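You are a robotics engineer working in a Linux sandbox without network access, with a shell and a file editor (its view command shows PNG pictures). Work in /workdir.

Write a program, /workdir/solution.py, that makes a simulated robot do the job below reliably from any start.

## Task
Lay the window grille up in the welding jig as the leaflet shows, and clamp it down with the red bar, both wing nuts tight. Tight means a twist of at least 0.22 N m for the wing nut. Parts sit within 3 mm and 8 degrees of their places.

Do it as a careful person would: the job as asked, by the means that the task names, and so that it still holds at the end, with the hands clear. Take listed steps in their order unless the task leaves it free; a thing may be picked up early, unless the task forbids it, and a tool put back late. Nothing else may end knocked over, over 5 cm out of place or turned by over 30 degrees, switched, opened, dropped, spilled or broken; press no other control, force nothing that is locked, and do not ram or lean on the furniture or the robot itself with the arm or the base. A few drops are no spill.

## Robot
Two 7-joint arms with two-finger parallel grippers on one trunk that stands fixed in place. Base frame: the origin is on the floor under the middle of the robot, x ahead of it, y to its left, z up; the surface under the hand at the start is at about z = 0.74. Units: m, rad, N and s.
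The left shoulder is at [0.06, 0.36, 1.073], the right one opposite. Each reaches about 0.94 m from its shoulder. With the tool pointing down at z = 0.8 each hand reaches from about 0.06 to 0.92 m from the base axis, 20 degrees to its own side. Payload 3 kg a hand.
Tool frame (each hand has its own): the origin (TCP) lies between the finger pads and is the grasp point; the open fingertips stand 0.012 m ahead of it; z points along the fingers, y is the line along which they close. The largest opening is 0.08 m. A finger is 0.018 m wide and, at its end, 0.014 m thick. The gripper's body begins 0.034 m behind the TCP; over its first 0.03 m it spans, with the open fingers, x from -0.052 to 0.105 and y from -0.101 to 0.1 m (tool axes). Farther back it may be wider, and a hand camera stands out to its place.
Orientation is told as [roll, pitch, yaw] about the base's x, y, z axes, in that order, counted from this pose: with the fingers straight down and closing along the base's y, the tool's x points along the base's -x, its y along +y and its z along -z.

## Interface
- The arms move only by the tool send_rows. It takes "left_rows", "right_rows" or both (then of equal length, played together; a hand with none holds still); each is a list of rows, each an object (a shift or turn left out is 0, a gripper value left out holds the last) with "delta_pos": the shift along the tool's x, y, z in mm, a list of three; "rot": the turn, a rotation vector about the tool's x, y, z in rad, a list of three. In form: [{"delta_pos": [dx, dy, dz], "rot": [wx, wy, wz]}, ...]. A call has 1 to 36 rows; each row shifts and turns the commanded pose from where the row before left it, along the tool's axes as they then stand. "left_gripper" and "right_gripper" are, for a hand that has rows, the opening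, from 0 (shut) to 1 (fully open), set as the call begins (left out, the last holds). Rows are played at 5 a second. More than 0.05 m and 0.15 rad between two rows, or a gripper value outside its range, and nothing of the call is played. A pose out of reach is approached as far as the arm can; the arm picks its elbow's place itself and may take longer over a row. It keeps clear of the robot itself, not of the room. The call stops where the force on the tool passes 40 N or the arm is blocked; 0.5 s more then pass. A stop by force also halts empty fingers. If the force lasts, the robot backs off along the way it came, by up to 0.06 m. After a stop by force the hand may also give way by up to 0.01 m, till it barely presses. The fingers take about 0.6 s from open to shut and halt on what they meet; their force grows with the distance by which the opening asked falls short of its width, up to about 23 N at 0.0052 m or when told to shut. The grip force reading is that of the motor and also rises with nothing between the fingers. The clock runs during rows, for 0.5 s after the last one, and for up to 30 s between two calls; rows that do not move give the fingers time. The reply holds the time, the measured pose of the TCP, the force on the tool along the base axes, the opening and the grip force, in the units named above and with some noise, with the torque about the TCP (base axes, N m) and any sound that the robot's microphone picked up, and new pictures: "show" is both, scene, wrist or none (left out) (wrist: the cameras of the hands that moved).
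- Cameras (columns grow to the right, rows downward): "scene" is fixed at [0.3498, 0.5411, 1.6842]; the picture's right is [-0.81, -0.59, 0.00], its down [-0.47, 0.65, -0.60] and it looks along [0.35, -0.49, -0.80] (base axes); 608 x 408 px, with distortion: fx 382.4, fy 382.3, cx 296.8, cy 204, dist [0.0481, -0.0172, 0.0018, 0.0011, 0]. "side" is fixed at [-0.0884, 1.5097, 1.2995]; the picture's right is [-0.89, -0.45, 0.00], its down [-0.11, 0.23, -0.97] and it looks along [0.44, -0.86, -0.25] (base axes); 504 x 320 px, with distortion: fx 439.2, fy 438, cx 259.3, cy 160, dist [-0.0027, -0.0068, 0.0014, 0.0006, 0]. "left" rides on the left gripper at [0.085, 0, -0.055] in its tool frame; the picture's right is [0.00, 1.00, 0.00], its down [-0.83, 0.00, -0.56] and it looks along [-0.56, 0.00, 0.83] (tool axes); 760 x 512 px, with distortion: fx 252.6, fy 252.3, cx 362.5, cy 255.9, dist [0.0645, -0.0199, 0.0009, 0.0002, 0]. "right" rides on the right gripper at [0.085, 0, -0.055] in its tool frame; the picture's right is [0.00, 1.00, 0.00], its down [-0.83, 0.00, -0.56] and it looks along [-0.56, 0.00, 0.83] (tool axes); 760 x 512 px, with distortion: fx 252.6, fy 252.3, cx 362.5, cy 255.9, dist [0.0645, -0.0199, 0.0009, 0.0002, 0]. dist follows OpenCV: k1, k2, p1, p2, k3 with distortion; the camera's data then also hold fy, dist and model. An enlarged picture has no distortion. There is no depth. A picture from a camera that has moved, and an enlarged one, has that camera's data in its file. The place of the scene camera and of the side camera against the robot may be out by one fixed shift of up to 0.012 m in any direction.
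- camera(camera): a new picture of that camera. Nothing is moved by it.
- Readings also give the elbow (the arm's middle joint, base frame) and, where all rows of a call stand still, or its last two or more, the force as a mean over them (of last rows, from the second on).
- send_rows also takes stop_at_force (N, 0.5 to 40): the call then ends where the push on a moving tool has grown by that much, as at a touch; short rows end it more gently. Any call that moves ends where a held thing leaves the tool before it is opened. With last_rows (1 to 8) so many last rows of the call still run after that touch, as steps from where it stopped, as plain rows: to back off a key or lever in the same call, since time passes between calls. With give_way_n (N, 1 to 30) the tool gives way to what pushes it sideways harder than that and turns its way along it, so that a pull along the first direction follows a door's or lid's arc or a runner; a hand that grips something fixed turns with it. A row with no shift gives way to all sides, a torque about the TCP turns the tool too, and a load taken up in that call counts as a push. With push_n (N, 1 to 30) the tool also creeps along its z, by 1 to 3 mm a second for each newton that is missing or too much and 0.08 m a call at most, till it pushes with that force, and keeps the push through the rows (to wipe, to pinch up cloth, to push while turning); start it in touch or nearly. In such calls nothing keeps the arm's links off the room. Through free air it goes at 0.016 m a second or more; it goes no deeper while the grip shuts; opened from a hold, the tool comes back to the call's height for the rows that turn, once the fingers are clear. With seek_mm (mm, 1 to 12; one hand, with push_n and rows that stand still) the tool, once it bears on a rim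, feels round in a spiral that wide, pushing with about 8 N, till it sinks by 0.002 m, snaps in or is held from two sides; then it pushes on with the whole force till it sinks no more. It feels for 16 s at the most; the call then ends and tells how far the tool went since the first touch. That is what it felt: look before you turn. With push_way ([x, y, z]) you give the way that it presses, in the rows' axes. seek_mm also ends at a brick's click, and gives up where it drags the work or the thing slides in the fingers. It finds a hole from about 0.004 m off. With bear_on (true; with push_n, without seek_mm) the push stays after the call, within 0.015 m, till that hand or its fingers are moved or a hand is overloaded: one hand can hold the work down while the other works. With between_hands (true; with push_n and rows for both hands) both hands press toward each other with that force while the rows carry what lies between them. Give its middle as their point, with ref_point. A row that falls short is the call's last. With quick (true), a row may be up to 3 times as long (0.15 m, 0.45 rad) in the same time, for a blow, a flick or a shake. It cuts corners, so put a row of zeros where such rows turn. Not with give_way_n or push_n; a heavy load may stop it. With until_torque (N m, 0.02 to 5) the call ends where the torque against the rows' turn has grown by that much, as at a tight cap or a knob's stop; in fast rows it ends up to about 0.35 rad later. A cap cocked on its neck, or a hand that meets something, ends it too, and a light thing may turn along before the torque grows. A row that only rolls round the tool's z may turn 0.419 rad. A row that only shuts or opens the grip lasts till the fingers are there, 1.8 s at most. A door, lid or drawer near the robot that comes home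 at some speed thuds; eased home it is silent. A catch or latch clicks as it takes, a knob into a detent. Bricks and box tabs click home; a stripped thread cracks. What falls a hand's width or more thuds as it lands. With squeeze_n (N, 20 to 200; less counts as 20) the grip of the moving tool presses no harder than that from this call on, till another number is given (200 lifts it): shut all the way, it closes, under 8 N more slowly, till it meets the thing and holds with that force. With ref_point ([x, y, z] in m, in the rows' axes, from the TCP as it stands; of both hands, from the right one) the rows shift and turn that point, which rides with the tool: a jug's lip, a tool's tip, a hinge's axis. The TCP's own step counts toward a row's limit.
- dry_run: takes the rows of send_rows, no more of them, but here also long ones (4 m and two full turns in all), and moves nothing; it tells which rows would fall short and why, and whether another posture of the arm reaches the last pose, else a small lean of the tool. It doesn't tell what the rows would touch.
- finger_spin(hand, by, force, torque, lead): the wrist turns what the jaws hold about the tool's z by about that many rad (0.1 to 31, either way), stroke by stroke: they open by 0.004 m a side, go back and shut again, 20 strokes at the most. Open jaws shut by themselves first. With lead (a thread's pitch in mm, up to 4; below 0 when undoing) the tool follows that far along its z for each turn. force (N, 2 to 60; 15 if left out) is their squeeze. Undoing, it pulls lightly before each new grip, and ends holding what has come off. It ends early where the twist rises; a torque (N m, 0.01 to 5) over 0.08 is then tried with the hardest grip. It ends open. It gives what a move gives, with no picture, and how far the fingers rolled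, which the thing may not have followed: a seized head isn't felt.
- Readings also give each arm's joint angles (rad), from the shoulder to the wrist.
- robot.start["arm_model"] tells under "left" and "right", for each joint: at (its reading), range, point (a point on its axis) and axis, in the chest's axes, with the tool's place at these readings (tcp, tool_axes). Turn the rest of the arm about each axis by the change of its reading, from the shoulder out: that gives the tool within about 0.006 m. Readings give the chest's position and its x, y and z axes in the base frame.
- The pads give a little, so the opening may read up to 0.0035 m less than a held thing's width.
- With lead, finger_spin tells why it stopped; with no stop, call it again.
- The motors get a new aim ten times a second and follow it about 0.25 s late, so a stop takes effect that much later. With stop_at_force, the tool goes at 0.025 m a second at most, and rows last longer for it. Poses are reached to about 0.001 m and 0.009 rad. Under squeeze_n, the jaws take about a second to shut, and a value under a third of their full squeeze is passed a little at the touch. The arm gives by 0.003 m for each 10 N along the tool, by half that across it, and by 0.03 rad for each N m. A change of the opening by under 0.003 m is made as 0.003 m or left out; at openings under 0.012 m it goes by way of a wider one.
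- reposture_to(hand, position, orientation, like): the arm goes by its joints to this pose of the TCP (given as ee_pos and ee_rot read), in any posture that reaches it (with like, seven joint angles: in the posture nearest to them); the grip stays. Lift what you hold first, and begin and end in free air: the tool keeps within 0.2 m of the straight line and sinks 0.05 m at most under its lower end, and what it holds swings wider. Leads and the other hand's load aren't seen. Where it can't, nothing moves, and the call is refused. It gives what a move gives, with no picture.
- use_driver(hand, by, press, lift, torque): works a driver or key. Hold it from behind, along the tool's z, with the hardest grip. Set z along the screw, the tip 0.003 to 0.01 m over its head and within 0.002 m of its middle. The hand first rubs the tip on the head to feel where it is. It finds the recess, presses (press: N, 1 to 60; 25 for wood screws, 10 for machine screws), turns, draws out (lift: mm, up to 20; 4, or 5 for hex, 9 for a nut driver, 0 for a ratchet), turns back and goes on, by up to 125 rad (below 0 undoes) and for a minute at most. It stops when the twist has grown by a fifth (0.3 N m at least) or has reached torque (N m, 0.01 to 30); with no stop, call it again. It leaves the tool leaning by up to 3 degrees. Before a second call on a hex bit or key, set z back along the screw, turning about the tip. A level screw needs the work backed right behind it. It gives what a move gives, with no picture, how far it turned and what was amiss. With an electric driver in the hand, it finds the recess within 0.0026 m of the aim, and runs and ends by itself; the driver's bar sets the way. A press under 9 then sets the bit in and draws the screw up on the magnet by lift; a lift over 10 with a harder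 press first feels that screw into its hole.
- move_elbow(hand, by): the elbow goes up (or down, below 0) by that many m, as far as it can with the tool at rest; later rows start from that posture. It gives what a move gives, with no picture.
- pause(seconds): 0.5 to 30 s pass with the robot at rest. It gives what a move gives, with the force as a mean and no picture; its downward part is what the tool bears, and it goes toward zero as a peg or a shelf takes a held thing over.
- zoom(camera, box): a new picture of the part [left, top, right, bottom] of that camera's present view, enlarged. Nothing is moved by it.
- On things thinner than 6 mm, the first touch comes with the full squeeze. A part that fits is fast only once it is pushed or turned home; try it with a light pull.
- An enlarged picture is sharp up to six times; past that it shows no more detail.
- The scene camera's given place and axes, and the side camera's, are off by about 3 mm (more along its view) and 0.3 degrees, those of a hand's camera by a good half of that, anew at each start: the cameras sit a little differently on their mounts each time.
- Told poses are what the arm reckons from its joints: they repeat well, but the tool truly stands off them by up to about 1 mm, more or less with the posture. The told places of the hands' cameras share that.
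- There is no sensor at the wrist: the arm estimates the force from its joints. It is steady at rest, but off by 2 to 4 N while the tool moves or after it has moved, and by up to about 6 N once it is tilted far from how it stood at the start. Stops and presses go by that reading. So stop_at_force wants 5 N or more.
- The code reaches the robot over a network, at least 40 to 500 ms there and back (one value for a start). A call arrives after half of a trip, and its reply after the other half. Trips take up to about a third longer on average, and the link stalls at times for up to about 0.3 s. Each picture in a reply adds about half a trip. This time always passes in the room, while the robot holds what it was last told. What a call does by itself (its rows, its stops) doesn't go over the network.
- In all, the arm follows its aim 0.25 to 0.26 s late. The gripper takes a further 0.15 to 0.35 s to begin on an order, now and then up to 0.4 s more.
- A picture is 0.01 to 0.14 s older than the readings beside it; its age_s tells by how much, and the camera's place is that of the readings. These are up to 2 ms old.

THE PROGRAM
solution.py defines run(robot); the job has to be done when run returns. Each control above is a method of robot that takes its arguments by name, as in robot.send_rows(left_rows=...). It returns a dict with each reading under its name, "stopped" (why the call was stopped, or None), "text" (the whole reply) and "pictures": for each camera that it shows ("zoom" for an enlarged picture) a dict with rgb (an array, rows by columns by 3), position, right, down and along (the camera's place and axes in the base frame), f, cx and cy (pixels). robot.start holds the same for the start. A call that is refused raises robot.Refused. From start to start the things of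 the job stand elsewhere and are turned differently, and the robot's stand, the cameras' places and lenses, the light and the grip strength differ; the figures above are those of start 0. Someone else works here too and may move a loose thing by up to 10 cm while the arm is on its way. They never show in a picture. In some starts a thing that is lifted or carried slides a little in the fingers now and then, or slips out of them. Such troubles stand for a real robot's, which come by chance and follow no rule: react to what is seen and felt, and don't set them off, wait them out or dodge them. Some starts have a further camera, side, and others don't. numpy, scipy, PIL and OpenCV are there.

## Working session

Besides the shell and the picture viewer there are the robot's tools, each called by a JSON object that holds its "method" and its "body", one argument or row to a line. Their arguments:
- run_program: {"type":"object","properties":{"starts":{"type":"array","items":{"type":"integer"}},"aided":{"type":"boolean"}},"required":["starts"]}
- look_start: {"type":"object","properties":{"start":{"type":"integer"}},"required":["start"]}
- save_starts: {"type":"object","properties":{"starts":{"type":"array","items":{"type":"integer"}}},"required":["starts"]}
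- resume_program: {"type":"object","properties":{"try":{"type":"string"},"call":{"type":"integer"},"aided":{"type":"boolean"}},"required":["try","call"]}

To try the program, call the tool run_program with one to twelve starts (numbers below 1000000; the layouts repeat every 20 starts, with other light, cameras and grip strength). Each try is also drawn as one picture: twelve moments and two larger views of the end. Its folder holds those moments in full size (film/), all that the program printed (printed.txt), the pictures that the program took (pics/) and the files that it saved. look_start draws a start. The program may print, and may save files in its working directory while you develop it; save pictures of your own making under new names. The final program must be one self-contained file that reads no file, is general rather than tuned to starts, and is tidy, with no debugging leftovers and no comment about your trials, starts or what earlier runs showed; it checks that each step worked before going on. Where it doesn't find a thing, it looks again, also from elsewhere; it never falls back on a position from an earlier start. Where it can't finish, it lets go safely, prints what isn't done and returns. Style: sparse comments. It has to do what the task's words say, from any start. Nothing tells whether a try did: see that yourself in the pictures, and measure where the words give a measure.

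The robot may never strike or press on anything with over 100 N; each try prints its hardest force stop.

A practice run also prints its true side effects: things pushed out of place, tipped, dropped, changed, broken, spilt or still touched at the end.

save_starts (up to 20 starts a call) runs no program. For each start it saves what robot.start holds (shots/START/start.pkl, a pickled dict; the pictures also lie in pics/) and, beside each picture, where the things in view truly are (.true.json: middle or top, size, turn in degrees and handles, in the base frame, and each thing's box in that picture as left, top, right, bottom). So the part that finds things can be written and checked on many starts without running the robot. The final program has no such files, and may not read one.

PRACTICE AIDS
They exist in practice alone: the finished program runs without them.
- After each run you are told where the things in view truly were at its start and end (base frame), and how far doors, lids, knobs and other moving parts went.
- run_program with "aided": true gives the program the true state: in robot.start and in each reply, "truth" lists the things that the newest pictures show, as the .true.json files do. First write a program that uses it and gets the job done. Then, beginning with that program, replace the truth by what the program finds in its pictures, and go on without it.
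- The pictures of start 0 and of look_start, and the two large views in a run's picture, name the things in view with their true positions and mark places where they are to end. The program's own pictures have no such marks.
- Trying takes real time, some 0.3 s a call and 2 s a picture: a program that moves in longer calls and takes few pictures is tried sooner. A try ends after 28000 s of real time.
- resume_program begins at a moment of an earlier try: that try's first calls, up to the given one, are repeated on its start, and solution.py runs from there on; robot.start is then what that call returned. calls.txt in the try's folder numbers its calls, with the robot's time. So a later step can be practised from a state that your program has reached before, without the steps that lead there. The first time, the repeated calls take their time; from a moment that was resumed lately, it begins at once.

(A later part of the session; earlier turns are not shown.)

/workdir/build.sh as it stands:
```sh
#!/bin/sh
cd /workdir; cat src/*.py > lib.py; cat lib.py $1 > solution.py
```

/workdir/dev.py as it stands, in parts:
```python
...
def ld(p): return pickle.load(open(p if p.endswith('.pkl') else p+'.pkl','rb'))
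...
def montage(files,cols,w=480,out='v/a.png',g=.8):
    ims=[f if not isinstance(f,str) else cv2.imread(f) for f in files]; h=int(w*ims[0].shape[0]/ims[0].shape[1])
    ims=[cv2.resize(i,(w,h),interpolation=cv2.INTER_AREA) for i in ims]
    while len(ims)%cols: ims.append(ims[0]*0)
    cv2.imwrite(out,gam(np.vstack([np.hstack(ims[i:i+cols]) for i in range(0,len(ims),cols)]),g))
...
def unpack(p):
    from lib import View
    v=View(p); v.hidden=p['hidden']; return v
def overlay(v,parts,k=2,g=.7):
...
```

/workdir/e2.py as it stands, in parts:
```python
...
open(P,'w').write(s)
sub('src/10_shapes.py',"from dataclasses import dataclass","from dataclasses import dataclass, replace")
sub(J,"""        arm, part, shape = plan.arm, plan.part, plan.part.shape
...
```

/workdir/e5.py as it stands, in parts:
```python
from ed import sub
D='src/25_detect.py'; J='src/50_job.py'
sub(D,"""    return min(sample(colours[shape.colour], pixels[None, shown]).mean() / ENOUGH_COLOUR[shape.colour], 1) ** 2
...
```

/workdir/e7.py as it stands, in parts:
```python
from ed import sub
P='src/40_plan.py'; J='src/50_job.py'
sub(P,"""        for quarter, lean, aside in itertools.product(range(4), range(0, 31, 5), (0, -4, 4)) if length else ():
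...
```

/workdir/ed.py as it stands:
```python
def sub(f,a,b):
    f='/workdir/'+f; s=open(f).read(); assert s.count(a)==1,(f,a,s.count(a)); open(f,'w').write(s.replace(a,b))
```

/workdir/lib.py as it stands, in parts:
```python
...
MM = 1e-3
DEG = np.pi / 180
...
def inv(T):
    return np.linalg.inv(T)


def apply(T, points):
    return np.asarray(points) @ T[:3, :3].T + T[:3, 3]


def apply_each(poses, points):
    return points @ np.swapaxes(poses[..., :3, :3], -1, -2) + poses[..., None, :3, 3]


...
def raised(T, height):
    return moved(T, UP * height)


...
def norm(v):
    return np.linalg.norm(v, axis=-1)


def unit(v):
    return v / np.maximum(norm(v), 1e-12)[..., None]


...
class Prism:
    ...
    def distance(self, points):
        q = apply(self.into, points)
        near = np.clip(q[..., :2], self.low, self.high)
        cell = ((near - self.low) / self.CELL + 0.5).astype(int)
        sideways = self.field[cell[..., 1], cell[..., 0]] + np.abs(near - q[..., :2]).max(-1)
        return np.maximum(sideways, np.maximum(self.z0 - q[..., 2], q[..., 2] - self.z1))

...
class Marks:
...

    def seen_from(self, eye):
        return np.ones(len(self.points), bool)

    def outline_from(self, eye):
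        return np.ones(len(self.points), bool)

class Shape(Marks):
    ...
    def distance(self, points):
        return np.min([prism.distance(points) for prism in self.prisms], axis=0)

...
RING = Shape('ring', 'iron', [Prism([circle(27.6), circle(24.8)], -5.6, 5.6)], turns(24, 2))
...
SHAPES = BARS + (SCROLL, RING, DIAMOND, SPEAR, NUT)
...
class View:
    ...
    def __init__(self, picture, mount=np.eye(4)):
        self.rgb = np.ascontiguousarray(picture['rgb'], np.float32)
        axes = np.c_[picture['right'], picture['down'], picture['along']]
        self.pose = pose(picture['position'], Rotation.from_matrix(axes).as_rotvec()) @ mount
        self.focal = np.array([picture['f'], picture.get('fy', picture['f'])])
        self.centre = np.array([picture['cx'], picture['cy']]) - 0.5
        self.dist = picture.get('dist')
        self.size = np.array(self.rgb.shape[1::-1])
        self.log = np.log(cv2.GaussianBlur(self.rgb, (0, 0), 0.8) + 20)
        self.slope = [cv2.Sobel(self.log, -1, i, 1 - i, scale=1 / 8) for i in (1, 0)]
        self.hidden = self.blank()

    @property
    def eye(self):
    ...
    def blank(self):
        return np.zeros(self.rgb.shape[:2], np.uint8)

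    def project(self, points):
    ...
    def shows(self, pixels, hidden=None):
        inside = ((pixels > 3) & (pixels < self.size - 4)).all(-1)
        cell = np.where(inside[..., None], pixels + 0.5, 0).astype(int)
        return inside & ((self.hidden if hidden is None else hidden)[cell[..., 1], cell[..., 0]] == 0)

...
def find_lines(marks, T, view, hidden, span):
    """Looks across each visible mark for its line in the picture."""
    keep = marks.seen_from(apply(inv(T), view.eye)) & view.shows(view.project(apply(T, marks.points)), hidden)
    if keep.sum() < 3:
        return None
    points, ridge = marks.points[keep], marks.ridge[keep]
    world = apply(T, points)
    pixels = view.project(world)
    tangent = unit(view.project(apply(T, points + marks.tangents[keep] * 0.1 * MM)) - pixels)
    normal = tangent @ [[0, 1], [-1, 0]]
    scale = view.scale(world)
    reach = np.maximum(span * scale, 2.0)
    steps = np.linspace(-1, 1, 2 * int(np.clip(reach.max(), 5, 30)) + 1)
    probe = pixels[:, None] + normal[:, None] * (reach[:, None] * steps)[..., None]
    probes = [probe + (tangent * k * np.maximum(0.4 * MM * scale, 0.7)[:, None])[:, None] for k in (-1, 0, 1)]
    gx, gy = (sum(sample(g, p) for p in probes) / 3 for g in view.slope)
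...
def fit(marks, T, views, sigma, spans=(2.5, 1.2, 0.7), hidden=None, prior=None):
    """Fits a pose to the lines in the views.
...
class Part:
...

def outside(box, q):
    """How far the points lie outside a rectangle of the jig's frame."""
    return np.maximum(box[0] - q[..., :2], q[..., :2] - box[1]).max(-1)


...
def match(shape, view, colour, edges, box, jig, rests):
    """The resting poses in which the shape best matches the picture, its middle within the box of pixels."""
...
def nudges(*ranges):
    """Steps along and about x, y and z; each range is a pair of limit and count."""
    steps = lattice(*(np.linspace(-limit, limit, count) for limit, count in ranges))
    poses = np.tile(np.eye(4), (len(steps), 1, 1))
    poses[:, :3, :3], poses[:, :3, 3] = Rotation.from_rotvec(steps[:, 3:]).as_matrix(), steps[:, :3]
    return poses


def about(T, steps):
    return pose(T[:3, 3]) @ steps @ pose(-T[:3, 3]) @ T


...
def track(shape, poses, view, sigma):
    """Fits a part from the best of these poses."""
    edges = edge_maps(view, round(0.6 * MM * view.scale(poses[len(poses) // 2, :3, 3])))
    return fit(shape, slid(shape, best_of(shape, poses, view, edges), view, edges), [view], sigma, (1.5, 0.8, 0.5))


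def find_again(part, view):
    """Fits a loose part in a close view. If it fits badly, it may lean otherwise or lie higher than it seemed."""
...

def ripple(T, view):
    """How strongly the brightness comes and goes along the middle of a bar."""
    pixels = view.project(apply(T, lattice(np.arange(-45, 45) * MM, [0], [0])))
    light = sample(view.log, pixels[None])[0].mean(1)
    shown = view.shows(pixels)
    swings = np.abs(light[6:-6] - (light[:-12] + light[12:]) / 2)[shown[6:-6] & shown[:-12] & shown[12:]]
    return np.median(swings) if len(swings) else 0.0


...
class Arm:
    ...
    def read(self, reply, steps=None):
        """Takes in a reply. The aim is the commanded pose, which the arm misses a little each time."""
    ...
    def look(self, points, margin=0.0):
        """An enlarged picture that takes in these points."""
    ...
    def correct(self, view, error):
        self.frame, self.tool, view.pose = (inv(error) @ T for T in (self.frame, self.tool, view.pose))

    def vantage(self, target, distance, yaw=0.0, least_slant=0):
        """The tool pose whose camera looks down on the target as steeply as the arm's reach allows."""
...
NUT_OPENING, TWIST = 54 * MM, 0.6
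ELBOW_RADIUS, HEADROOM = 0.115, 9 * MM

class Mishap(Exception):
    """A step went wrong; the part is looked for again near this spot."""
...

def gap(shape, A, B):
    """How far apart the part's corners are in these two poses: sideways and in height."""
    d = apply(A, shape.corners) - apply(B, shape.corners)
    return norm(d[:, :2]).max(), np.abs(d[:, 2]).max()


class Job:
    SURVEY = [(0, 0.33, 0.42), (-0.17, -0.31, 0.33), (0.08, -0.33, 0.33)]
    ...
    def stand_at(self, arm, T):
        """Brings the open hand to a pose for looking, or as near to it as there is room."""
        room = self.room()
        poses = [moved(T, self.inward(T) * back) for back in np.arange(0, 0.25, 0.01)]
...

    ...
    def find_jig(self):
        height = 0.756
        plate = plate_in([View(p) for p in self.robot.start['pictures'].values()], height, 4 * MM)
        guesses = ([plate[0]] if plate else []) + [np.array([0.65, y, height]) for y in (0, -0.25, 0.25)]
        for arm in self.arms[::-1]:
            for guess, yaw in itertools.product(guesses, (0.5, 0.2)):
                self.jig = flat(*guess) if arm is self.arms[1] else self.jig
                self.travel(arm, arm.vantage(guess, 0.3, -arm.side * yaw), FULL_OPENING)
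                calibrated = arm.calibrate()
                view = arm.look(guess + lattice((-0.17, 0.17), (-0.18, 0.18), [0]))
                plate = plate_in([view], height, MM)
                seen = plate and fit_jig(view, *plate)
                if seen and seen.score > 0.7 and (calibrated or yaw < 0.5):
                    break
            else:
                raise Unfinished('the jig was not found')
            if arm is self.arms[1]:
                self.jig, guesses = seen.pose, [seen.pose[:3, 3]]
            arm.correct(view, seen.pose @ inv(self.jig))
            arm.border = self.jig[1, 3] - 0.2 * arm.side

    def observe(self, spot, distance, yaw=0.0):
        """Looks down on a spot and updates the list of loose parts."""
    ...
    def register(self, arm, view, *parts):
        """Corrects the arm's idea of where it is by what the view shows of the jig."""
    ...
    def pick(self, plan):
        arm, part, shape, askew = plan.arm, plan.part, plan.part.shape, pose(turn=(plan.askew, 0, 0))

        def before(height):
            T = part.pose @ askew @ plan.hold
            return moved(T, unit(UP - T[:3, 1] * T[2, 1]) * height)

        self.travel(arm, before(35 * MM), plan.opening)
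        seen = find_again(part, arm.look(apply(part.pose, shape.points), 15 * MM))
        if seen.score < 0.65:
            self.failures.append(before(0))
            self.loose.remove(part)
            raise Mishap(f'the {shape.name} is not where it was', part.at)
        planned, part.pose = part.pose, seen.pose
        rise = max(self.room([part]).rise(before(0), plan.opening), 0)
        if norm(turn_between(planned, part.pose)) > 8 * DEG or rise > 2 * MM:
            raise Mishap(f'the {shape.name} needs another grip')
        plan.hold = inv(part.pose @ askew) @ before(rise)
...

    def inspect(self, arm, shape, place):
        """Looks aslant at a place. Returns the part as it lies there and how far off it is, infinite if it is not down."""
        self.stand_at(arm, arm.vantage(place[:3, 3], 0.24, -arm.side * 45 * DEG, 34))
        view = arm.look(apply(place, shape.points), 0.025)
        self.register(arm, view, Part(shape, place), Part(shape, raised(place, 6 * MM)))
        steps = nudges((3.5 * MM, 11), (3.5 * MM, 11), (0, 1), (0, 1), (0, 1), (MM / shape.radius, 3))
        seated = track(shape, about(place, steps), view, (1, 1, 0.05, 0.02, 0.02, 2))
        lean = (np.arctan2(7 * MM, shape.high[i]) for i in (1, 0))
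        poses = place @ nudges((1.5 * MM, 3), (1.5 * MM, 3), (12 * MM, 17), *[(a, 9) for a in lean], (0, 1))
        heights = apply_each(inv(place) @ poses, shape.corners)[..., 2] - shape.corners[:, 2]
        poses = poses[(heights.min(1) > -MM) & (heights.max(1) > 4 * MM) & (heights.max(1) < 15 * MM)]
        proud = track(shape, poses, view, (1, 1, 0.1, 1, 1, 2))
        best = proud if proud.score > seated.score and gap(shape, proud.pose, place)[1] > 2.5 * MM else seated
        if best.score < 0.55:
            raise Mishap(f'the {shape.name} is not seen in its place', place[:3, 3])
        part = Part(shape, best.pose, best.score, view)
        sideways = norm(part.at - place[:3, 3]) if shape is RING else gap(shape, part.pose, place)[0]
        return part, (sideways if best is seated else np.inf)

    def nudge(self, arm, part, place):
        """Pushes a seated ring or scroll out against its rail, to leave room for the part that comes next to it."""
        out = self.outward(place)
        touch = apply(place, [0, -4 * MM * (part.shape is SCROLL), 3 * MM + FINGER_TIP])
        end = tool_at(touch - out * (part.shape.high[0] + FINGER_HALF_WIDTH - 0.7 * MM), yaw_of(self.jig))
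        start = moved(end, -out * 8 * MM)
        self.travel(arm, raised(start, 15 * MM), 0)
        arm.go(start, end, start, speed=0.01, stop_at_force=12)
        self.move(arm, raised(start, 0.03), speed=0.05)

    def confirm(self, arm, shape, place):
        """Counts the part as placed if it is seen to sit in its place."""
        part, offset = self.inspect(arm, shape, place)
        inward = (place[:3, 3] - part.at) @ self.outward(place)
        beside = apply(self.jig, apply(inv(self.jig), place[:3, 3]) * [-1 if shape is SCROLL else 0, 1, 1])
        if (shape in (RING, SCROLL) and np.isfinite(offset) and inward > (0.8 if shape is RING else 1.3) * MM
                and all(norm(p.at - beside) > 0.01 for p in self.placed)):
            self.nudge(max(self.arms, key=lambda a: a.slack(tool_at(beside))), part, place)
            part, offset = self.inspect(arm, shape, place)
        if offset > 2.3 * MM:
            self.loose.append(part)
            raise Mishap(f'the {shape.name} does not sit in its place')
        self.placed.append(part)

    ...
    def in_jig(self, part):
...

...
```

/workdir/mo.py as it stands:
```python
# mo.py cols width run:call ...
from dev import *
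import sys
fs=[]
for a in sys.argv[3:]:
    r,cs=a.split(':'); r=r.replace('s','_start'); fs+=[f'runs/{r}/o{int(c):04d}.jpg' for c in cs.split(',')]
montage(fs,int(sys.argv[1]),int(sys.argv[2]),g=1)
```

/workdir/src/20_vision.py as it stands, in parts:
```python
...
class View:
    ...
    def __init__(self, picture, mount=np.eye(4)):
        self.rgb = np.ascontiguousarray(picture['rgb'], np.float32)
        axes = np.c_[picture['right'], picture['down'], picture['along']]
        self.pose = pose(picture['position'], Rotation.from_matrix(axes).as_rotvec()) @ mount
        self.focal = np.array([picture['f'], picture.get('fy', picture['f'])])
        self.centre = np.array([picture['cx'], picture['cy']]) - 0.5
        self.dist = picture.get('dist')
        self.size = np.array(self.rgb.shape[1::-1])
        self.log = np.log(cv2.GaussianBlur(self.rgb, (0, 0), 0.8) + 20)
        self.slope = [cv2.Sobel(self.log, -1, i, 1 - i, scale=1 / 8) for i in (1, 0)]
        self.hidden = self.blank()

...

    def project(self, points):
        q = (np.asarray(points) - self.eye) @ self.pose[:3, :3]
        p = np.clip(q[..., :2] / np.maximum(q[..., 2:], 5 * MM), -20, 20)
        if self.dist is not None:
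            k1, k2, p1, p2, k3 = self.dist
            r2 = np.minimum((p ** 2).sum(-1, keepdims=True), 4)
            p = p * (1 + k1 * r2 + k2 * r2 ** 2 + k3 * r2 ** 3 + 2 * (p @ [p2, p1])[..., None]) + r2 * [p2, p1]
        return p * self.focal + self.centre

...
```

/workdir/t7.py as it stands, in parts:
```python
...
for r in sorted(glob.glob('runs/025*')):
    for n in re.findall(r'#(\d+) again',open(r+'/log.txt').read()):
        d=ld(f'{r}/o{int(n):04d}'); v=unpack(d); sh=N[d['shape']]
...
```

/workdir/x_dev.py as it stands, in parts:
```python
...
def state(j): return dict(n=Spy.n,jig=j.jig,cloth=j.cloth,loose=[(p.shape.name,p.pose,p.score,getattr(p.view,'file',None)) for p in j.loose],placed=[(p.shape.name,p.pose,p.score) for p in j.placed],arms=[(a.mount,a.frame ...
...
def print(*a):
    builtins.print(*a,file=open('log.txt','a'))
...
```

```bash
cd /workdir && cp -r src bak/src029 && cat > e9.py <<'EOF'
from ed import sub
sub('src/20_vision.py',"""        self.hidden = self.blank()

    @property""","""        self.hidden, self.screens = self.blank(), []

    @property""")
sub('src/20_vision.py',"""    keep = marks.seen_from(apply(inv(T), view.eye)) & view.shows(view.project(apply(T, marks.points)), hidden)
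    if keep.sum() < 3:
        return None
    points, ridge = marks.points[keep], marks.ridge[keep]
    world = apply(T, points)
""","""    world = apply(T, marks.points)
    keep = marks.seen_from(apply(inv(T), view.eye)) & view.shows(view.project(world), hidden)
    for part in view.screens:
        keep[keep] = ~part.shape.hides(apply(inv(part.pose), world[keep]), apply(inv(part.pose), view.eye))
    if keep.sum() < 3:
        return None
    points, world, ridge = marks.points[keep], world[keep], marks.ridge[keep]
""")
sub('src/10_shapes.py',"""    def seen_from(self, eye):
        steps = np.array([1, 2, 3.5, 5, 7, 9, 11, 13, 16, 20]) * MM
        rays = self.points[:, None] + unit(eye - self.points)[:, None] * steps[:, None]
        return self.distance(rays).min(1) > -0.3 * MM
""","""    def hides(self, points, eye):
        steps = np.array([1, 2, 3.5, 5, 7, 9, 11, 13, 16, 20]) * MM
        return self.distance(points[:, None] + unit(eye - points)[:, None] * steps[:, None]).min(1) < -0.3 * MM

    def seen_from(self, eye):
        return ~self.hides(self.points, eye)
""")
sub('src/25_detect.py',"""def ripple(T, view):""","""def fit_seated(shape, place, views):
    \"\"\"Fits a part at its place and tells how far off it is: infinitely far if it is not down.\"\"\"
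    def best(poses, sigma):
        guesses = [track(shape, poses, view, sigma).pose for view in views]
        return max((fit(shape, T, views, sigma, (1.2, 0.7)) for T in guesses), key=lambda result: result.score)

    steps = nudges((3.5 * MM, 11), (3.5 * MM, 11), (0, 1), (0, 1), (0, 1), (MM / shape.radius, 3))
    seated = best(about(place, steps), (1, 1, 0.05, 0.02, 0.02, 2))
    lean = (np.arctan2(7 * MM, shape.high[i]) for i in (1, 0))
    poses = place @ nudges((1.5 * MM, 3), (1.5 * MM, 3), (12 * MM, 17), *[(a, 9) for a in lean], (0, 1))
    heights = apply_each(inv(place) @ poses, shape.corners)[..., 2] - shape.corners[:, 2]
    proud = best(poses[(heights.min(1) > -MM) & (heights.max(1) > 4 * MM) & (heights.max(1) < 15 * MM)],
                 (1, 1, 0.1, 1, 1, 2))
    if proud.score > seated.score and gap(shape, proud.pose, place)[1] > 2.5 * MM:
        return proud, np.inf
    return seated, norm((seated.pose - place)[:3, 3]) if shape is RING else gap(shape, seated.pose, place)[0]


def ripple(T, view):""")
G='''def gap(shape, A, B):
    """How far apart the part's corners are in these two poses: sideways and in height."""
    d = apply(A, shape.corners) - apply(B, shape.corners)
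    return norm(d[:, :2]).max(), np.abs(d[:, 2]).max()


'''
sub('src/50_job.py',G,'')
sub('src/25_detect.py','def outside(box, q):',G+'def outside(box, q):')
s=open('src/50_job.py').read()
a=s.index('    def inspect(self'); b=s.index('    def nudge(self')
s=s[:a]+'''    def inspect(self, arm, shape, place):
        """Looks aslant at a place, in doubt from two sides. Returns the part there and how far off it is."""
        views = []
        for yaw in (-45, 25):
            self.stand_at(arm, arm.vantage(place[:3, 3], 0.24, arm.side * yaw * DEG, 34))
            views.append(arm.look(apply(place, shape.points), 0.025))
            self.register(arm, views[-1], Part(shape, place), Part(shape, raised(place, 6 * MM)))
            seen, offset = fit_seated(shape, place, views)
            if offset < SEAT_TOLERANCE and seen.score > 0.7:
                break
        if seen.score < 0.55:
            raise Mishap(f'the {shape.name} is not seen in its place', place[:3, 3])
        return Part(shape, seen.pose, seen.score, views[0]), offset

'''+s[b:]
open('src/50_job.py','w').write(s)
sub('src/50_job.py',"if offset > 2.3 * MM:","if offset > SEAT_TOLERANCE:")
sub('src/50_job.py',"ELBOW_RADIUS, HEADROOM = 0.115, 9 * MM","ELBOW_RADIUS, HEADROOM, SEAT_TOLERANCE = 0.115, 9 * MM, 2.3 * MM")
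sub('src/50_job.py',"""            arm.correct(view, seen.pose @ inv(self.jig))
        return seen
""","""            arm.correct(view, seen.pose @ inv(self.jig))
        view.screens = list(self.placed)
        return seen
""")
sub('src/50_job.py',"""        seen = find_again(part, arm.look(apply(part.pose, shape.points), 15 * MM))
""","""        view = arm.look(apply(part.pose, shape.points), 15 * MM)
        if self.in_jig(part):
            self.register(arm, view, part)
        seen = find_again(part, view)
""")
EOF
python e9.py && sh build.sh && cat > test_inspect.py <<'EOF'
from dev import *
import lib,glob,re,sys,os,time
from lib import *
N={s.name:s for s in SHAPES}
for r in sys.argv[1:]:
    d='runs/'+r.replace('s','_start'); states=sorted((int(re.findall(r'state(\d+)',f)[0]),f) for f in glob.glob(d+'/state*.pkl'))
    out=[]
    for l in open(d+'/log.txt'):
        m=re.match(r'\s*#(\d+) inspect (\S+) (\S+).*true \[.*, (.*)\] y',l)
        if not m: continue
        n=int(m[1]); p=ld(f'{d}/o{n:04d}'); v=unpack(p); st=ld([f for k,f in states if k<n][-1]); sh=N[p['shape']]
        v.screens=[Part(N[e[0]],e[1]) for e in st['placed'] if norm(e[1][:3,3]-p['guess'][:3,3])>.005]
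        seen,off=fit_seated(sh,p['guess'],[v])
        out.append(f"{sh.name[:2]}{n} {m[2]}/{m[3][1:]}>{off*1e3:.1f}/{seen.score:.2f}"+('' if m[4] in('0.762','0.772') else ' Z'+m[4]))
    print(r,' | '.join(out))
EOF
export OMP_NUM_THREADS=1 OPENBLAS_NUM_THREADS=1; (time python test_inspect.py 028s62 028s69 026s49 > /tmp/a.txt) & python test_inspect.py 028s61 028s74 028s76; wait; cat /tmp/a.txt
```

```text
028s61 lo48 0.6/.97>0.6/0.97 | lo64 0.2/.88>0.2/0.87 | pl81 1.0/.95>0.9/0.97 | pl98 0.4/.92>0.4/0.92 | tw115 0.5/.83>0.5/0.83 | tw132 0.7/.91>0.7/0.91 | sc149 0.7/.85>0.6/0.90 | sc167 0.7/.88>0.7/0.93 | sc185 1.7/.89>1.6/0.92 | sc201 0.7/.86>0.7/0.92 | ri220 0.7/.92>0.7/0.95 | ri239 0.3/.83>0.3/0.92 | di260 0.4/.93>0.3/0.95 | sp284 0.4/.78>0.5/0.90 | sp314 0.6/.83>0.6/0.96 | cl332 0.4/.90>0.4/0.90
028s74 lo34 0.3/.92>0.3/0.92 | lo50 0.6/.94>0.6/0.94 | pl67 0.5/.96>0.5/0.96 | pl84 0.5/.97>0.5/0.98 | tw101 0.7/.75>0.7/0.80 | tw118 0.8/.85>0.8/0.85 | sc135 0.9/.91>0.8/0.95 | sc160 1.0/.90>1.0/0.96 | sc178 3.4/.90>3.4/0.92 | sc195 0.6/.92>0.6/0.96 | sc214 0.6/.91>0.6/0.95 | ri233 0.7/.95>0.7/0.97 | ri252 0.6/.85>0.6/0.93 | di270 0.3/.92>0.3/0.94 | sp289 0.4/.82>0.4/0.95 | sp321 0.3/.85>0.3/0.96 | cl339 1.1/.90>1.1/0.90
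028s76 lo34 0.4/.93>0.4/0.94 | lo50 0.5/.91>0.5/0.90 | pl68 0.6/.95>0.7/0.96 | pl85 0.6/.93>0.7/0.94 | tw102 0.8/.74>0.8/0.75 | tw119 0.3/.83>0.3/0.82 | sc138 1.2/.91>1.2/0.95 | sc156 0.9/.88>0.9/0.95 | sc187 0.5/.93>0.5/0.96 | sc217 0.8/.90>0.8/0.96 | ri237 1.4/.86>1.4/0.90 | ri244 1.0/.86>1.0/0.90 | ri263 0.6/.85>0.6/0.92 | di281 1.0/.91>1.0/0.92 | sp315 0.7/.79>0.7/0.89 | sp345 0.7/.80>0.7/0.92 | cl363 0.9/.92>0.9/0.92
028s62 lo34 0.6/.84>0.5/0.87 | lo66 0.7/.82>0.7/0.84 | pl83 0.5/.89>0.5/0.89 | pl100 0.8/.81>0.9/0.81 | tw117 0.5/.77>0.5/0.77 | tw134 0.5/.85>0.5/0.85 | sc151 1.0/.90>1.0/0.94 | sc169 0.9/.88>0.9/0.95 | sc187 0.8/.92>0.8/0.95 | sc218 0.5/.86>0.5/0.92 | ri236 1.8/.94>1.8/0.97 | ri241 0.6/.87>0.6/0.91 | ri260 0.3/.86>0.3/0.94 | di278 0.9/.92>1.0/0.93 | sp297 0.8/.85>0.8/0.94 | sp319 0.6/.80>0.6/0.94 | tw324 inf/.64>inf/0.78 | tw326 inf/.73>inf/0.78
028s69 lo47 0.5/.92>0.4/0.92 | lo64 0.8/.90>0.8/0.91 | pl94 0.8/.95>0.8/0.98 | pl119 0.5/.82>0.5/0.83 | tw137 0.2/.84>0.2/0.84 | tw154 0.5/.82>0.5/0.81 | sc173 0.8/.93>0.8/0.97 | sc191 0.7/.90>0.7/0.96 | sc222 1.3/.93>1.3/0.96 | sc257 0.8/.90>0.8/0.96 | ri276 1.4/.89>1.4/0.91 | ri281 0.1/.90>0.1/0.94 | ri300 0.9/.84>0.9/0.90 | di318 0.7/.92>0.7/0.94 | sp339 inf/.68>inf/0.68 Z0.767 | sp360 0.8/.82>0.8/0.93 | sp394 inf/.80>inf/0.94 | sp417 0.7/.77>0.8/0.89 | cl439 inf/.91>inf/0.91 Z0.775 | cl455 inf/.90>inf/0.90 Z0.775 | cl471 0.3/.91>0.4/0.91
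026s49 lo34 inf/.58>inf/0.60 Z0.764 | lo41 inf/.62>inf/0.66 Z0.764
real	0m14.689s
user	0m12.348s
sys	0m1.032s
```

```bash
cd /workdir && cat > t9.py <<'EOF'
from dev import *
from lib import *
N={s.name:s for s in SHAPES}
ims=[]
for r,n,s in [('028_start62',324,297),('028_start62',326,297),('028_start76',102,85),('028_start74',101,84)]:
    p=ld(f'runs/{r}/o{n:04d}'); v=unpack(p); st=ld(f'runs/{r}/state{s}'); sh=N[p['shape']]; place=p['guess']
    v.screens=[Part(N[e[0]],e[1]) for e in st['placed'] if norm(e[1][:3,3]-place[:3,3])>.005]
    steps = nudges((3.5 * MM, 11), (3.5 * MM, 11), (0, 1), (0, 1), (0, 1), (MM / sh.radius, 3))
    f=track(sh,about(place,steps),v,(1,1,.05,.02,.02,2)); print(f.score,(f.pose-place)[:3,3]*1e3)
    im=overlay(v,[(sh,f.pose)],3)
    for x in (-.067,.067):
        u=np.clip(v.project(apply(place,[x,0,0])).astype(int),75,v.size-75)
        ims.append(im[(u[1]-75)*3:(u[1]+75)*3,(u[0]-75)*3:(u[0]+75)*3])
montage(ims,4,400,g=1)
EOF
python t9.py
```

```text
0.6040931980489697 [ 1.13149455e-01 -5.08061895e-01 -1.27073492e-04]
0.6736842034349031 [-0.76142343 -0.40847195  0.00117626]
0.7382550273636324 [6.22700484e-01 2.58755786e-01 5.54368816e-04]
0.8124999927455357 [-0.38483212 -0.13073619  0.00053283]
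```

View /workdir/v/a.png

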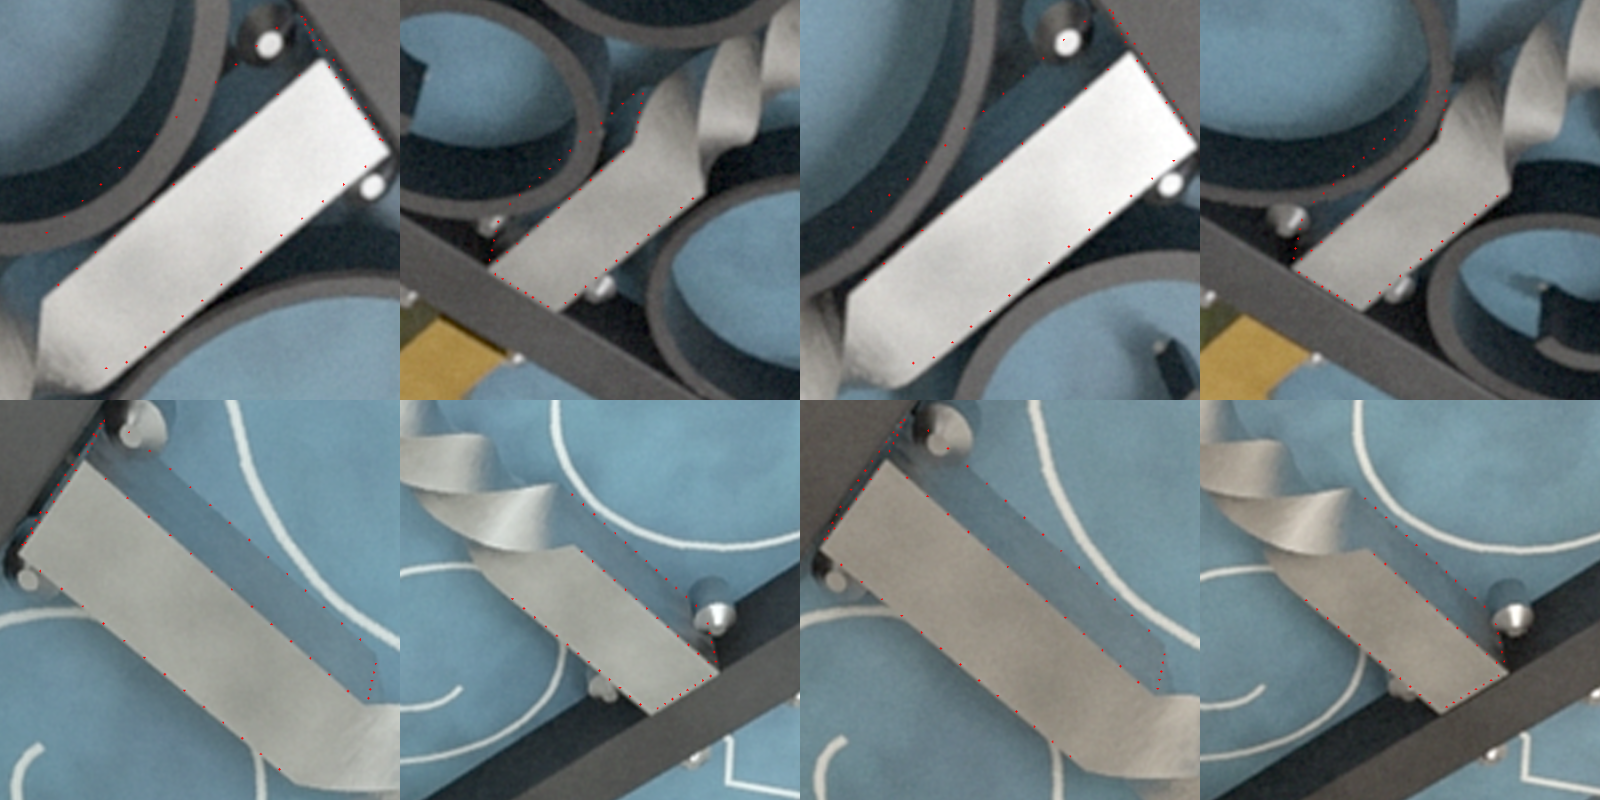

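```bash
cd /workdir && cat > t10.py <<'EOF'
from dev import *
import lib,glob,re,sys,os,time,collections
from lib import *
N={s.name:s for s in SHAPES}
def slopes(v,mode):
    if mode==0: return [cv2.Sobel(v.log,-1,i,1-i,scale=1/8) for i in (1,0)]
    I=np.exp(v.log)
    if mode==1: return [cv2.Sobel(I,-1,i,1-i,scale=1/8)/cv2.GaussianBlur(I,(0,0),3) for i in (1,0)]
    if mode==2: return [cv2.Sobel(I,-1,i,1-i,scale=1/8)/np.exp(cv2.GaussianBlur(v.log,(0,0),5)) for i in (1,0)]
    if mode==3: I=I**2; return [cv2.Sobel(I,-1,i,1-i,scale=1/16)/cv2.GaussianBlur(I,(0,0),3) for i in (1,0)]
res=collections.defaultdict(list)
for r in ['028s62','028s69','028s61','028s74','028s76']:
    d='runs/'+r.replace('s','_start'); states=sorted((int(re.findall(r'state(\d+)',f)[0]),f) for f in glob.glob(d+'/state*.pkl'))
    txt=open(d+'/log.txt').read()
    for f in sorted(glob.glob(d+'/o*.pkl')):
        p=ld(f); n=int(f[-8:-4])
        if 'found' not in p: continue
        kind='insp' if f'#{n} inspect' in txt else 'again' if f'#{n} again' in txt else 'load'
        v=unpack(p); sh=N[p['shape']]; T=p['found']
        if kind=='insp':
            st=ld([f for k,f in states if k<n][-1]); v.screens=[Part(N[e[0]],e[1]) for e in st['placed'] if norm(e[1][:3,3]-p['guess'][:3,3])>.005]
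            if r=='028s62' and n>320: T=p['guess']; kind='bad'
        row=[]
        for m in range(4):
            v.slope=slopes(v,m); row.append(fit(sh,T,[v],(1,1,.2,.2,.2,2),(1.5,.8,.5)).score)
        res[sh.name,kind].append(row)
for k in sorted(res): a=np.array(res[k]); print(k,len(a),a.mean(0).round(2),a.min(0).round(2))
EOF
export OMP_NUM_THREADS=1 OPENBLAS_NUM_THREADS=1; time python t10.py
```

```text
('clamp bar', 'again') 6 [0.95 0.95 0.95 0.94] [0.89 0.9  0.9  0.9 ]
('clamp bar', 'insp') 6 [0.9 0.9 0.9 0.9] [0.89 0.89 0.89 0.89]
('clamp bar', 'load') 12 [0.92 0.92 0.93 0.93] [0.74 0.78 0.78 0.79]
('diamond', 'again') 5 [0.98 0.98 0.98 0.98] [0.96 0.96 0.96 0.96]
('diamond', 'insp') 5 [0.94 0.94 0.94 0.95] [0.91 0.92 0.92 0.94]
('diamond', 'load') 10 [0.96 0.96 0.96 0.96] [0.93 0.94 0.94 0.94]
('long rail', 'again') 15 [0.92 0.92 0.92 0.92] [0.74 0.72 0.72 0.71]
('long rail', 'insp') 10 [0.91 0.94 0.95 0.95] [0.86 0.92 0.92 0.92]
('long rail', 'load') 21 [0.91 0.91 0.91 0.91] [0.77 0.76 0.75 0.78]
('plain bar', 'again') 11 [0.87 0.87 0.87 0.87] [0.8  0.77 0.75 0.73]
('plain bar', 'insp') 10 [0.93 0.94 0.95 0.95] [0.81 0.87 0.92 0.91]
('plain bar', 'load') 20 [0.92 0.91 0.91 0.9 ] [0.6 0.6 0.6 0.6]
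('ring', 'again') 10 [0.98 0.97 0.97 0.97] [0.97 0.95 0.94 0.93]
('ring', 'insp') 13 [0.93 0.93 0.93 0.94] [0.89 0.9  0.9  0.9 ]
('ring', 'load') 19 [0.94 0.95 0.94 0.95] [0.87 0.87 0.87 0.87]
('scroll', 'again') 27 [0.95 0.95 0.95 0.96] [0.87 0.87 0.87 0.86]
('scroll', 'insp') 21 [0.95 0.96 0.96 0.96] [0.92 0.92 0.93 0.95]
('scroll', 'load') 42 [0.91 0.92 0.93 0.93] [0.81 0.85 0.85 0.87]
('spear tip', 'again') 20 [0.91 0.91 0.91 0.91] [0.05 0.05 0.06 0.05]
('spear tip', 'insp') 12 [0.9  0.92 0.92 0.91] [0.68 0.72 0.7  0.7 ]
('spear tip', 'load') 28 [0.92 0.92 0.92 0.92] [0.68 0.7  0.69 0.69]
('twisted bar', 'again') 10 [0.93 0.93 0.93 0.93] [0.85 0.86 0.85 0.86]
('twisted bar', 'bad') 2 [0.64 0.69 0.75 0.87] [0.61 0.66 0.7  0.84]
('twisted bar', 'insp') 10 [0.83 0.85 0.84 0.85] [0.74 0.79 0.79 0.79]
('twisted bar', 'load') 20 [0.89 0.89 0.9  0.9 ] [0.7  0.72 0.72 0.68]
('wing nut', 'again') 19 [0.94 0.94 0.94 0.94] [0.92 0.92 0.92 0.92]
('wing nut', 'load') 73 [0.94 0.93 0.93 0.93] [0.85 0.85 0.85 0.82]
real	0m47.130s
user	0m42.654s
sys	0m2.224s
```

```bash
cd /workdir && cat test_detect.py | head -40; export OMP_NUM_THREADS=1 OPENBLAS_NUM_THREADS=1; time python test_detect.py 2>&1 | tail -15 | cut -c1-200
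```

```text
from dev import *
from lib import *
import glob,sys
from multiprocessing import Pool
cv2.setNumThreads(1)
np.set_printoptions(precision=1,suppress=True,linewidth=200)
def one(f):
    d=ld(f); G=d['G']; t0=time.time(); s=f[14:16]; hit=set(); ims=[]
    for h,ks in (('l',['l1']),('r',['r1','r2'])):
        v=View(d[h+'0']); v.hidden=d[h+'0']['hidden']; j=fit_jig(v,*plate_in([v],.756,MM)); jig=j.pose
        for k in ks:
            v=View(d[k]); v.hidden=d[k]['hidden']
            for p in find_parts(v,jig):
                c=[(norm(p.at-jig[:3,3]-t['centre']+G),i) for i,t in enumerate(d['T']) if p.shape.name in t['name']]
                if p.shape is NUT: s+=f' nut{p.score:.2f}/t{tilt_of(p.pose)/DEG:.0f}'+str((apply(inv(jig),p.at)*1000).round().astype(int)); continue
                e,i=min(c); dt=abs(tilt_of(p.pose)/DEG-d['T'][i]['tilt'])
                if e<.004: hit.add(i)
                if e>.004 or dt>4 or p.score<.75: s+=f' [{k} {p.shape.name} s{p.score:.2f} e{e*1000:.1f} dt{dt:.0f}]'
    return s+' MISSED '+str([t['name'] for i,t in enumerate(d['T']) if i not in hit])+f' {time.time()-t0:.0f}s'
for r in Pool(2).imap(one,sorted(glob.glob('runs/006_*/data.pkl'))): print(r,flush=True)
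42 nut0.64/t11[-145 -139   -1] nut0.81/t0[ -98 -325   -1] nut0.84/t0[ -83 -207   -1] MISSED [] 19s
43 [l1 plain bar s0.71 e1.0 dt0] nut0.62/t14[84 -4  5] [l1 spear tip s0.66 e634.3 dt90] nut0.78/t0[-172 -229  -10] nut0.81/t0[ -73 -419   -1] nut0.92/t0[ -73 -419   -1] MISSED [] 24s
44 [r1 spear tip s0.87 e0.8 dt7] nut0.68/t0[-198 -215  -11] nut0.70/t123[-137 -452   -6] MISSED [] 17s
46 [r1 scroll s0.63 e0.5 dt0] nut0.72/t0[-177 -236  -11] nut0.75/t0[-185 -185  -11] MISSED [] 15s
47 [r1 ring s0.66 e86.0 dt0] nut0.89/t0[-175 -215  -11] nut0.76/t0[-125 -296   -1] MISSED [] 15s
48 [r1 ring s0.64 e122.7 dt0] nut0.76/t0[-116 -315   -1] nut0.84/t0[ -95 -423   -1] [r2 spear tip s0.65 e18.0 dt90] MISSED [] 17s
49 nut0.61/t0[77 72  5] nut0.81/t0[-187 -435  -11] nut0.83/t0[ -92 -305   -1] MISSED [] 20s
53 [r1 ring s0.62 e96.6 dt0] nut0.78/t0[-175 -414  -11] nut0.76/t123[ -82 -455   -6] MISSED [] 17s
56 [r1 spear tip s0.93 e1.6 dt5] nut0.72/t0[-170 -405  -11] nut0.83/t0[ -88 -405   -1] MISSED [] 16s
57 nut0.82/t0[-184 -355  -11] nut0.86/t0[ -87 -374   -1] MISSED [] 16s
real	1m30.138s
user	2m44.919s
sys	0m2.751s
```

```bash
cd /workdir && python - <<'EOF'
from ed import sub
sub('src/20_vision.py',"""        self.slope = [cv2.Sobel(self.log, -1, i, 1 - i, scale=1 / 8) for i in (1, 0)]
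""","""        light = np.exp(2 * self.log)
        self.slope = [cv2.Sobel(light, -1, i, 1 - i, scale=1 / 16) / cv2.GaussianBlur(light, (0, 0), 3) for i in (1, 0)]
""")
EOF
sh build.sh; export OMP_NUM_THREADS=1 OPENBLAS_NUM_THREADS=1; python test_detect.py 2>&1 | tail -15 | cut -c1-200;  python test_inspect.py 028s62 028s69 026s49 | tr '|' '\n' | grep 'inf\|Z'
```

```text
42 nut0.65/t11[-145 -138   -1] nut0.63/t0[ -97 -325   -1] nut0.82/t0[ -83 -207   -1] MISSED [] 18s
43 nut0.63/t4[84 -3  5] [l1 spear tip s0.67 e634.4 dt90] [r1 spear tip s0.90 e4.3 dt5] nut0.75/t0[-172 -229  -11] nut0.79/t0[ -73 -419   -1] nut0.90/t0[ -73 -419    0] [r2 ring s0.76 e221.3 dt82] MISS
44 [r1 spear tip s0.89 e1.9 dt17] nut0.73/t0[-198 -215  -10] nut0.70/t123[-137 -452   -6] MISSED [] 17s
46 [r1 spear tip s0.85 e5.7 dt28] nut0.74/t0[-177 -236  -11] nut0.77/t0[-185 -185  -11] MISSED ['brass spear tip'] 16s
47 [r1 ring s0.67 e86.0 dt0] nut0.87/t0[-175 -215  -10] nut0.77/t0[-125 -297   -1] [r1 ring s0.61 e85.8 dt79] MISSED [] 14s
48 [r1 ring s0.65 e122.6 dt0] nut0.70/t0[-117 -315   -1] nut0.84/t0[ -95 -423   -1] [r2 spear tip s0.60 e18.4 dt0] MISSED [] 16s
49 [l1 clamp bar s0.74 e0.9 dt0] nut0.81/t0[-187 -435  -11] nut0.81/t0[ -92 -305   -1] MISSED [] 19s
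53 [l1 plain bar s0.74 e1.5 dt0] [r1 ring s0.60 e96.5 dt0] nut0.77/t0[-175 -414  -11] nut0.75/t123[ -82 -456   -6] MISSED [] 17s
56 [r1 ring s0.62 e86.3 dt0] [r1 spear tip s0.95 e1.5 dt5] nut0.69/t0[-170 -405  -11] nut0.82/t0[ -88 -405   -1] [r2 spear tip s0.99 e0.7 dt8] MISSED [] 16s
57 nut0.80/t0[-184 -354  -11] nut0.85/t0[ -87 -374   -1] MISSED [] 15s
 tw324 inf/.64>0.6/0.85 
 tw326 inf/.73>0.7/0.90
 sp339 inf/.68>inf/0.71 Z0.767 
 sp394 inf/.80>0.8/0.95 
 cl439 inf/.91>inf/0.91 Z0.775 
 cl455 inf/.90>inf/0.91 Z0.775 
026s49 lo34 inf/.58>inf/0.57 Z0.764 
 lo41 inf/.62>4.0/0.64 Z0.764
```

```bash
cd /workdir && python - <<'EOF'
from ed import sub
sub('src/20_vision.py',"""        light = np.exp(2 * self.log)
        self.slope = [cv2.Sobel(light, -1, i, 1 - i, scale=1 / 16) / cv2.GaussianBlur(light, (0, 0), 3) for i in (1, 0)]
""","""        self.slope = [cv2.Sobel(self.log, -1, i, 1 - i, scale=1 / 8) for i in (1, 0)]
""")
sub('src/20_vision.py',"""    def project(self, points):""","""    def discount_glare(self):
        \"\"\"Takes the edges in linear light, where bright metal does not look wider than it is.\"\"\"
        light = np.exp(2 * self.log)
        around = cv2.GaussianBlur(light, (0, 0), 3)
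        self.slope = [cv2.Sobel(light, -1, i, 1 - i, scale=1 / 16) / around for i in (1, 0)]

    def project(self, points):""")
sub('src/50_job.py',"""        view.screens = list(self.placed)
""","""        view.screens = list(self.placed)
        view.discount_glare()
""")
EOF
sed -n '/#41[89] /,/#471 /p' runs/028_start69/log.txt | sed -e 's/  */ /g' | cut -c1-140 | head -40; python mo.py 2 700 028s69:427,439,455,471 2>&1 | tail -1; ls runs/028_start69/o04[2-7]*.jpg
```

```text
AttributeError: 'NoneType' object has no attribute 'shape'
runs/028_start69/o0423.jpg
runs/028_start69/o0429.jpg
runs/028_start69/o0431.jpg
runs/028_start69/o0439.jpg
runs/028_start69/o0441.jpg
runs/028_start69/o0447.jpg
runs/028_start69/o0449.jpg
runs/028_start69/o0455.jpg
runs/028_start69/o0457.jpg
runs/028_start69/o0463.jpg
runs/028_start69/o0465.jpg
runs/028_start69/o0471.jpg
runs/028_start69/o0474.jpg
```

```bash
cd /workdir && sed -n '/== 15 clamp/,/#471 insp/p' runs/028_start69/log.txt | sed -e 's/  */ /g' | cut -c1-140 | head -40; python mo.py 2 700 028s69:431,439,455,471 2>&1 | tail -1
```

```text
#420 == 15 clamp bar cpu103
 #420 pick l c2.3 at[773.9 377.5 752. ] t0 g-42/90/22 o34 tcp9 p-0 roll0 sl26 to [756.6 -24.3]
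 #423 again 0.97 [ 1. -0.6 -0.2][0. 0. 0.1] true [0.775, 0.377, 0.754] y-90.0 t0
 #426 grip 21.8
 #429 track 0.97 [ 0.1 -0.2 0.2][0.4 0.1 0.1]
 #429 track 0.92 [ 0.1 -0.2 0. ][ 0. -0. 0.1]
 #431 track 0.96 [-0. -0.1 0.2][0.5 0.2 0. ]
 #431 track 0.89 [0. 0. 0.][ 0. -0. 0.]
 #433 ! ['stopped in row 12 (left hand): touch']
 #435 lower True [-0.4 -0.1 1.8][ 0.6 -0. 0.2] F[ 0.6 -3.6 2. ] w21.8 partz 17.4
 #439 track 0.69 [ 0.8 -6.1 0. ][-0. -0. 0.7]
 #439 track 0.91 [-0.5 -0.2 -4.5][-0.4 24.3 0. ]
 #439 inspect inf 0.91 [-0.5 -0.2 3. ][-1. -0.1 0.3] true [0.756, -0.024, 0.775] y180.0 t1
the clamp bar does not sit in its place; trying again
 #439 pick l c2.2 at[756.1 -24.4 773.2] t1 g42/90/22 o34 tcp7 p0 roll0 sl25 to [756.6 -24.3]
 #441 again 0.91 [ 0.9 0.5 -0.8][ 0.1 -0.5 -0.1] true [0.756, -0.024, 0.775] y180.0 t1
 #444 grip 21.8
 #447 track 0.94 [0.2 0.1 0.1][0.2 0.3 0.2]
 #447 track 0.86 [0.2 0.1 0. ][0. 0. 0.1]
 #449 track 0.96 [-0.1 -0. 0.5][0. 0.4 0. ]
 #449 track 0.88 [0. 0. 0.][0. 0. 0.]
 #451 lower True [ 0.3 -0.4 0.5][-0.8 -0. -0.1] F[-1. -1.5 -2.3] w21.8 partz 18.4
 #455 track 0.71 [ 1.3 -6.6 0. ][-0. 0. 0.5]
 #455 track 0.90 [ 0. -0.4 -4.5][-0.4 24.3 -0.2]
 #455 inspect inf 0.90 [ 0. -0.4 3. ][-1.1 -0. -0. ] true [0.757, -0.025, 0.775] y180.0 t1
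the clamp bar does not sit in its place; trying again
 #455 pick l c2.2 at[756.7 -24.6 773.2] t1 g42/90/22 o34 tcp7 p0 roll0 sl25 to [756.6 -24.3]
 #457 again 0.91 [ 0.9 0.3 -0.9][-0.1 -1.3 -0.1] true [0.757, -0.025, 0.775] y180.0 t1
 #460 grip 21.8
 #463 track 0.88 [ 0.2 -0. -0.9][1.4 0.4 0.5]
 #463 track 0.68 [0.2 0. 0. ][ 0. -0. 0.3]
 #465 track 0.90 [ 0. -0. -0.5][0.2 0.3 0. ]
 #465 track 0.92 [ 0. -0. 0.][ 0. 0. -0.]
 #467 lower True [ 0.1 -0. 0.2][ 0.1 0.1 -0. ] F[ 0.8 -1.4 -3.1] w21.8 partz 17.3
 #471 track 0.91 [ 0.3 0.2 -0. ][ 0. -0. 0.]
 #471 track 0.58 [-2.3 -0.9 -3. ][1.3 0.4 0.4]
 #471 inspect 0.3 0.91 [ 0.3 0.2 -0. ][ 0. -0. 0.] true [0.757, -0.024, 0.772] y180.0 t0
```

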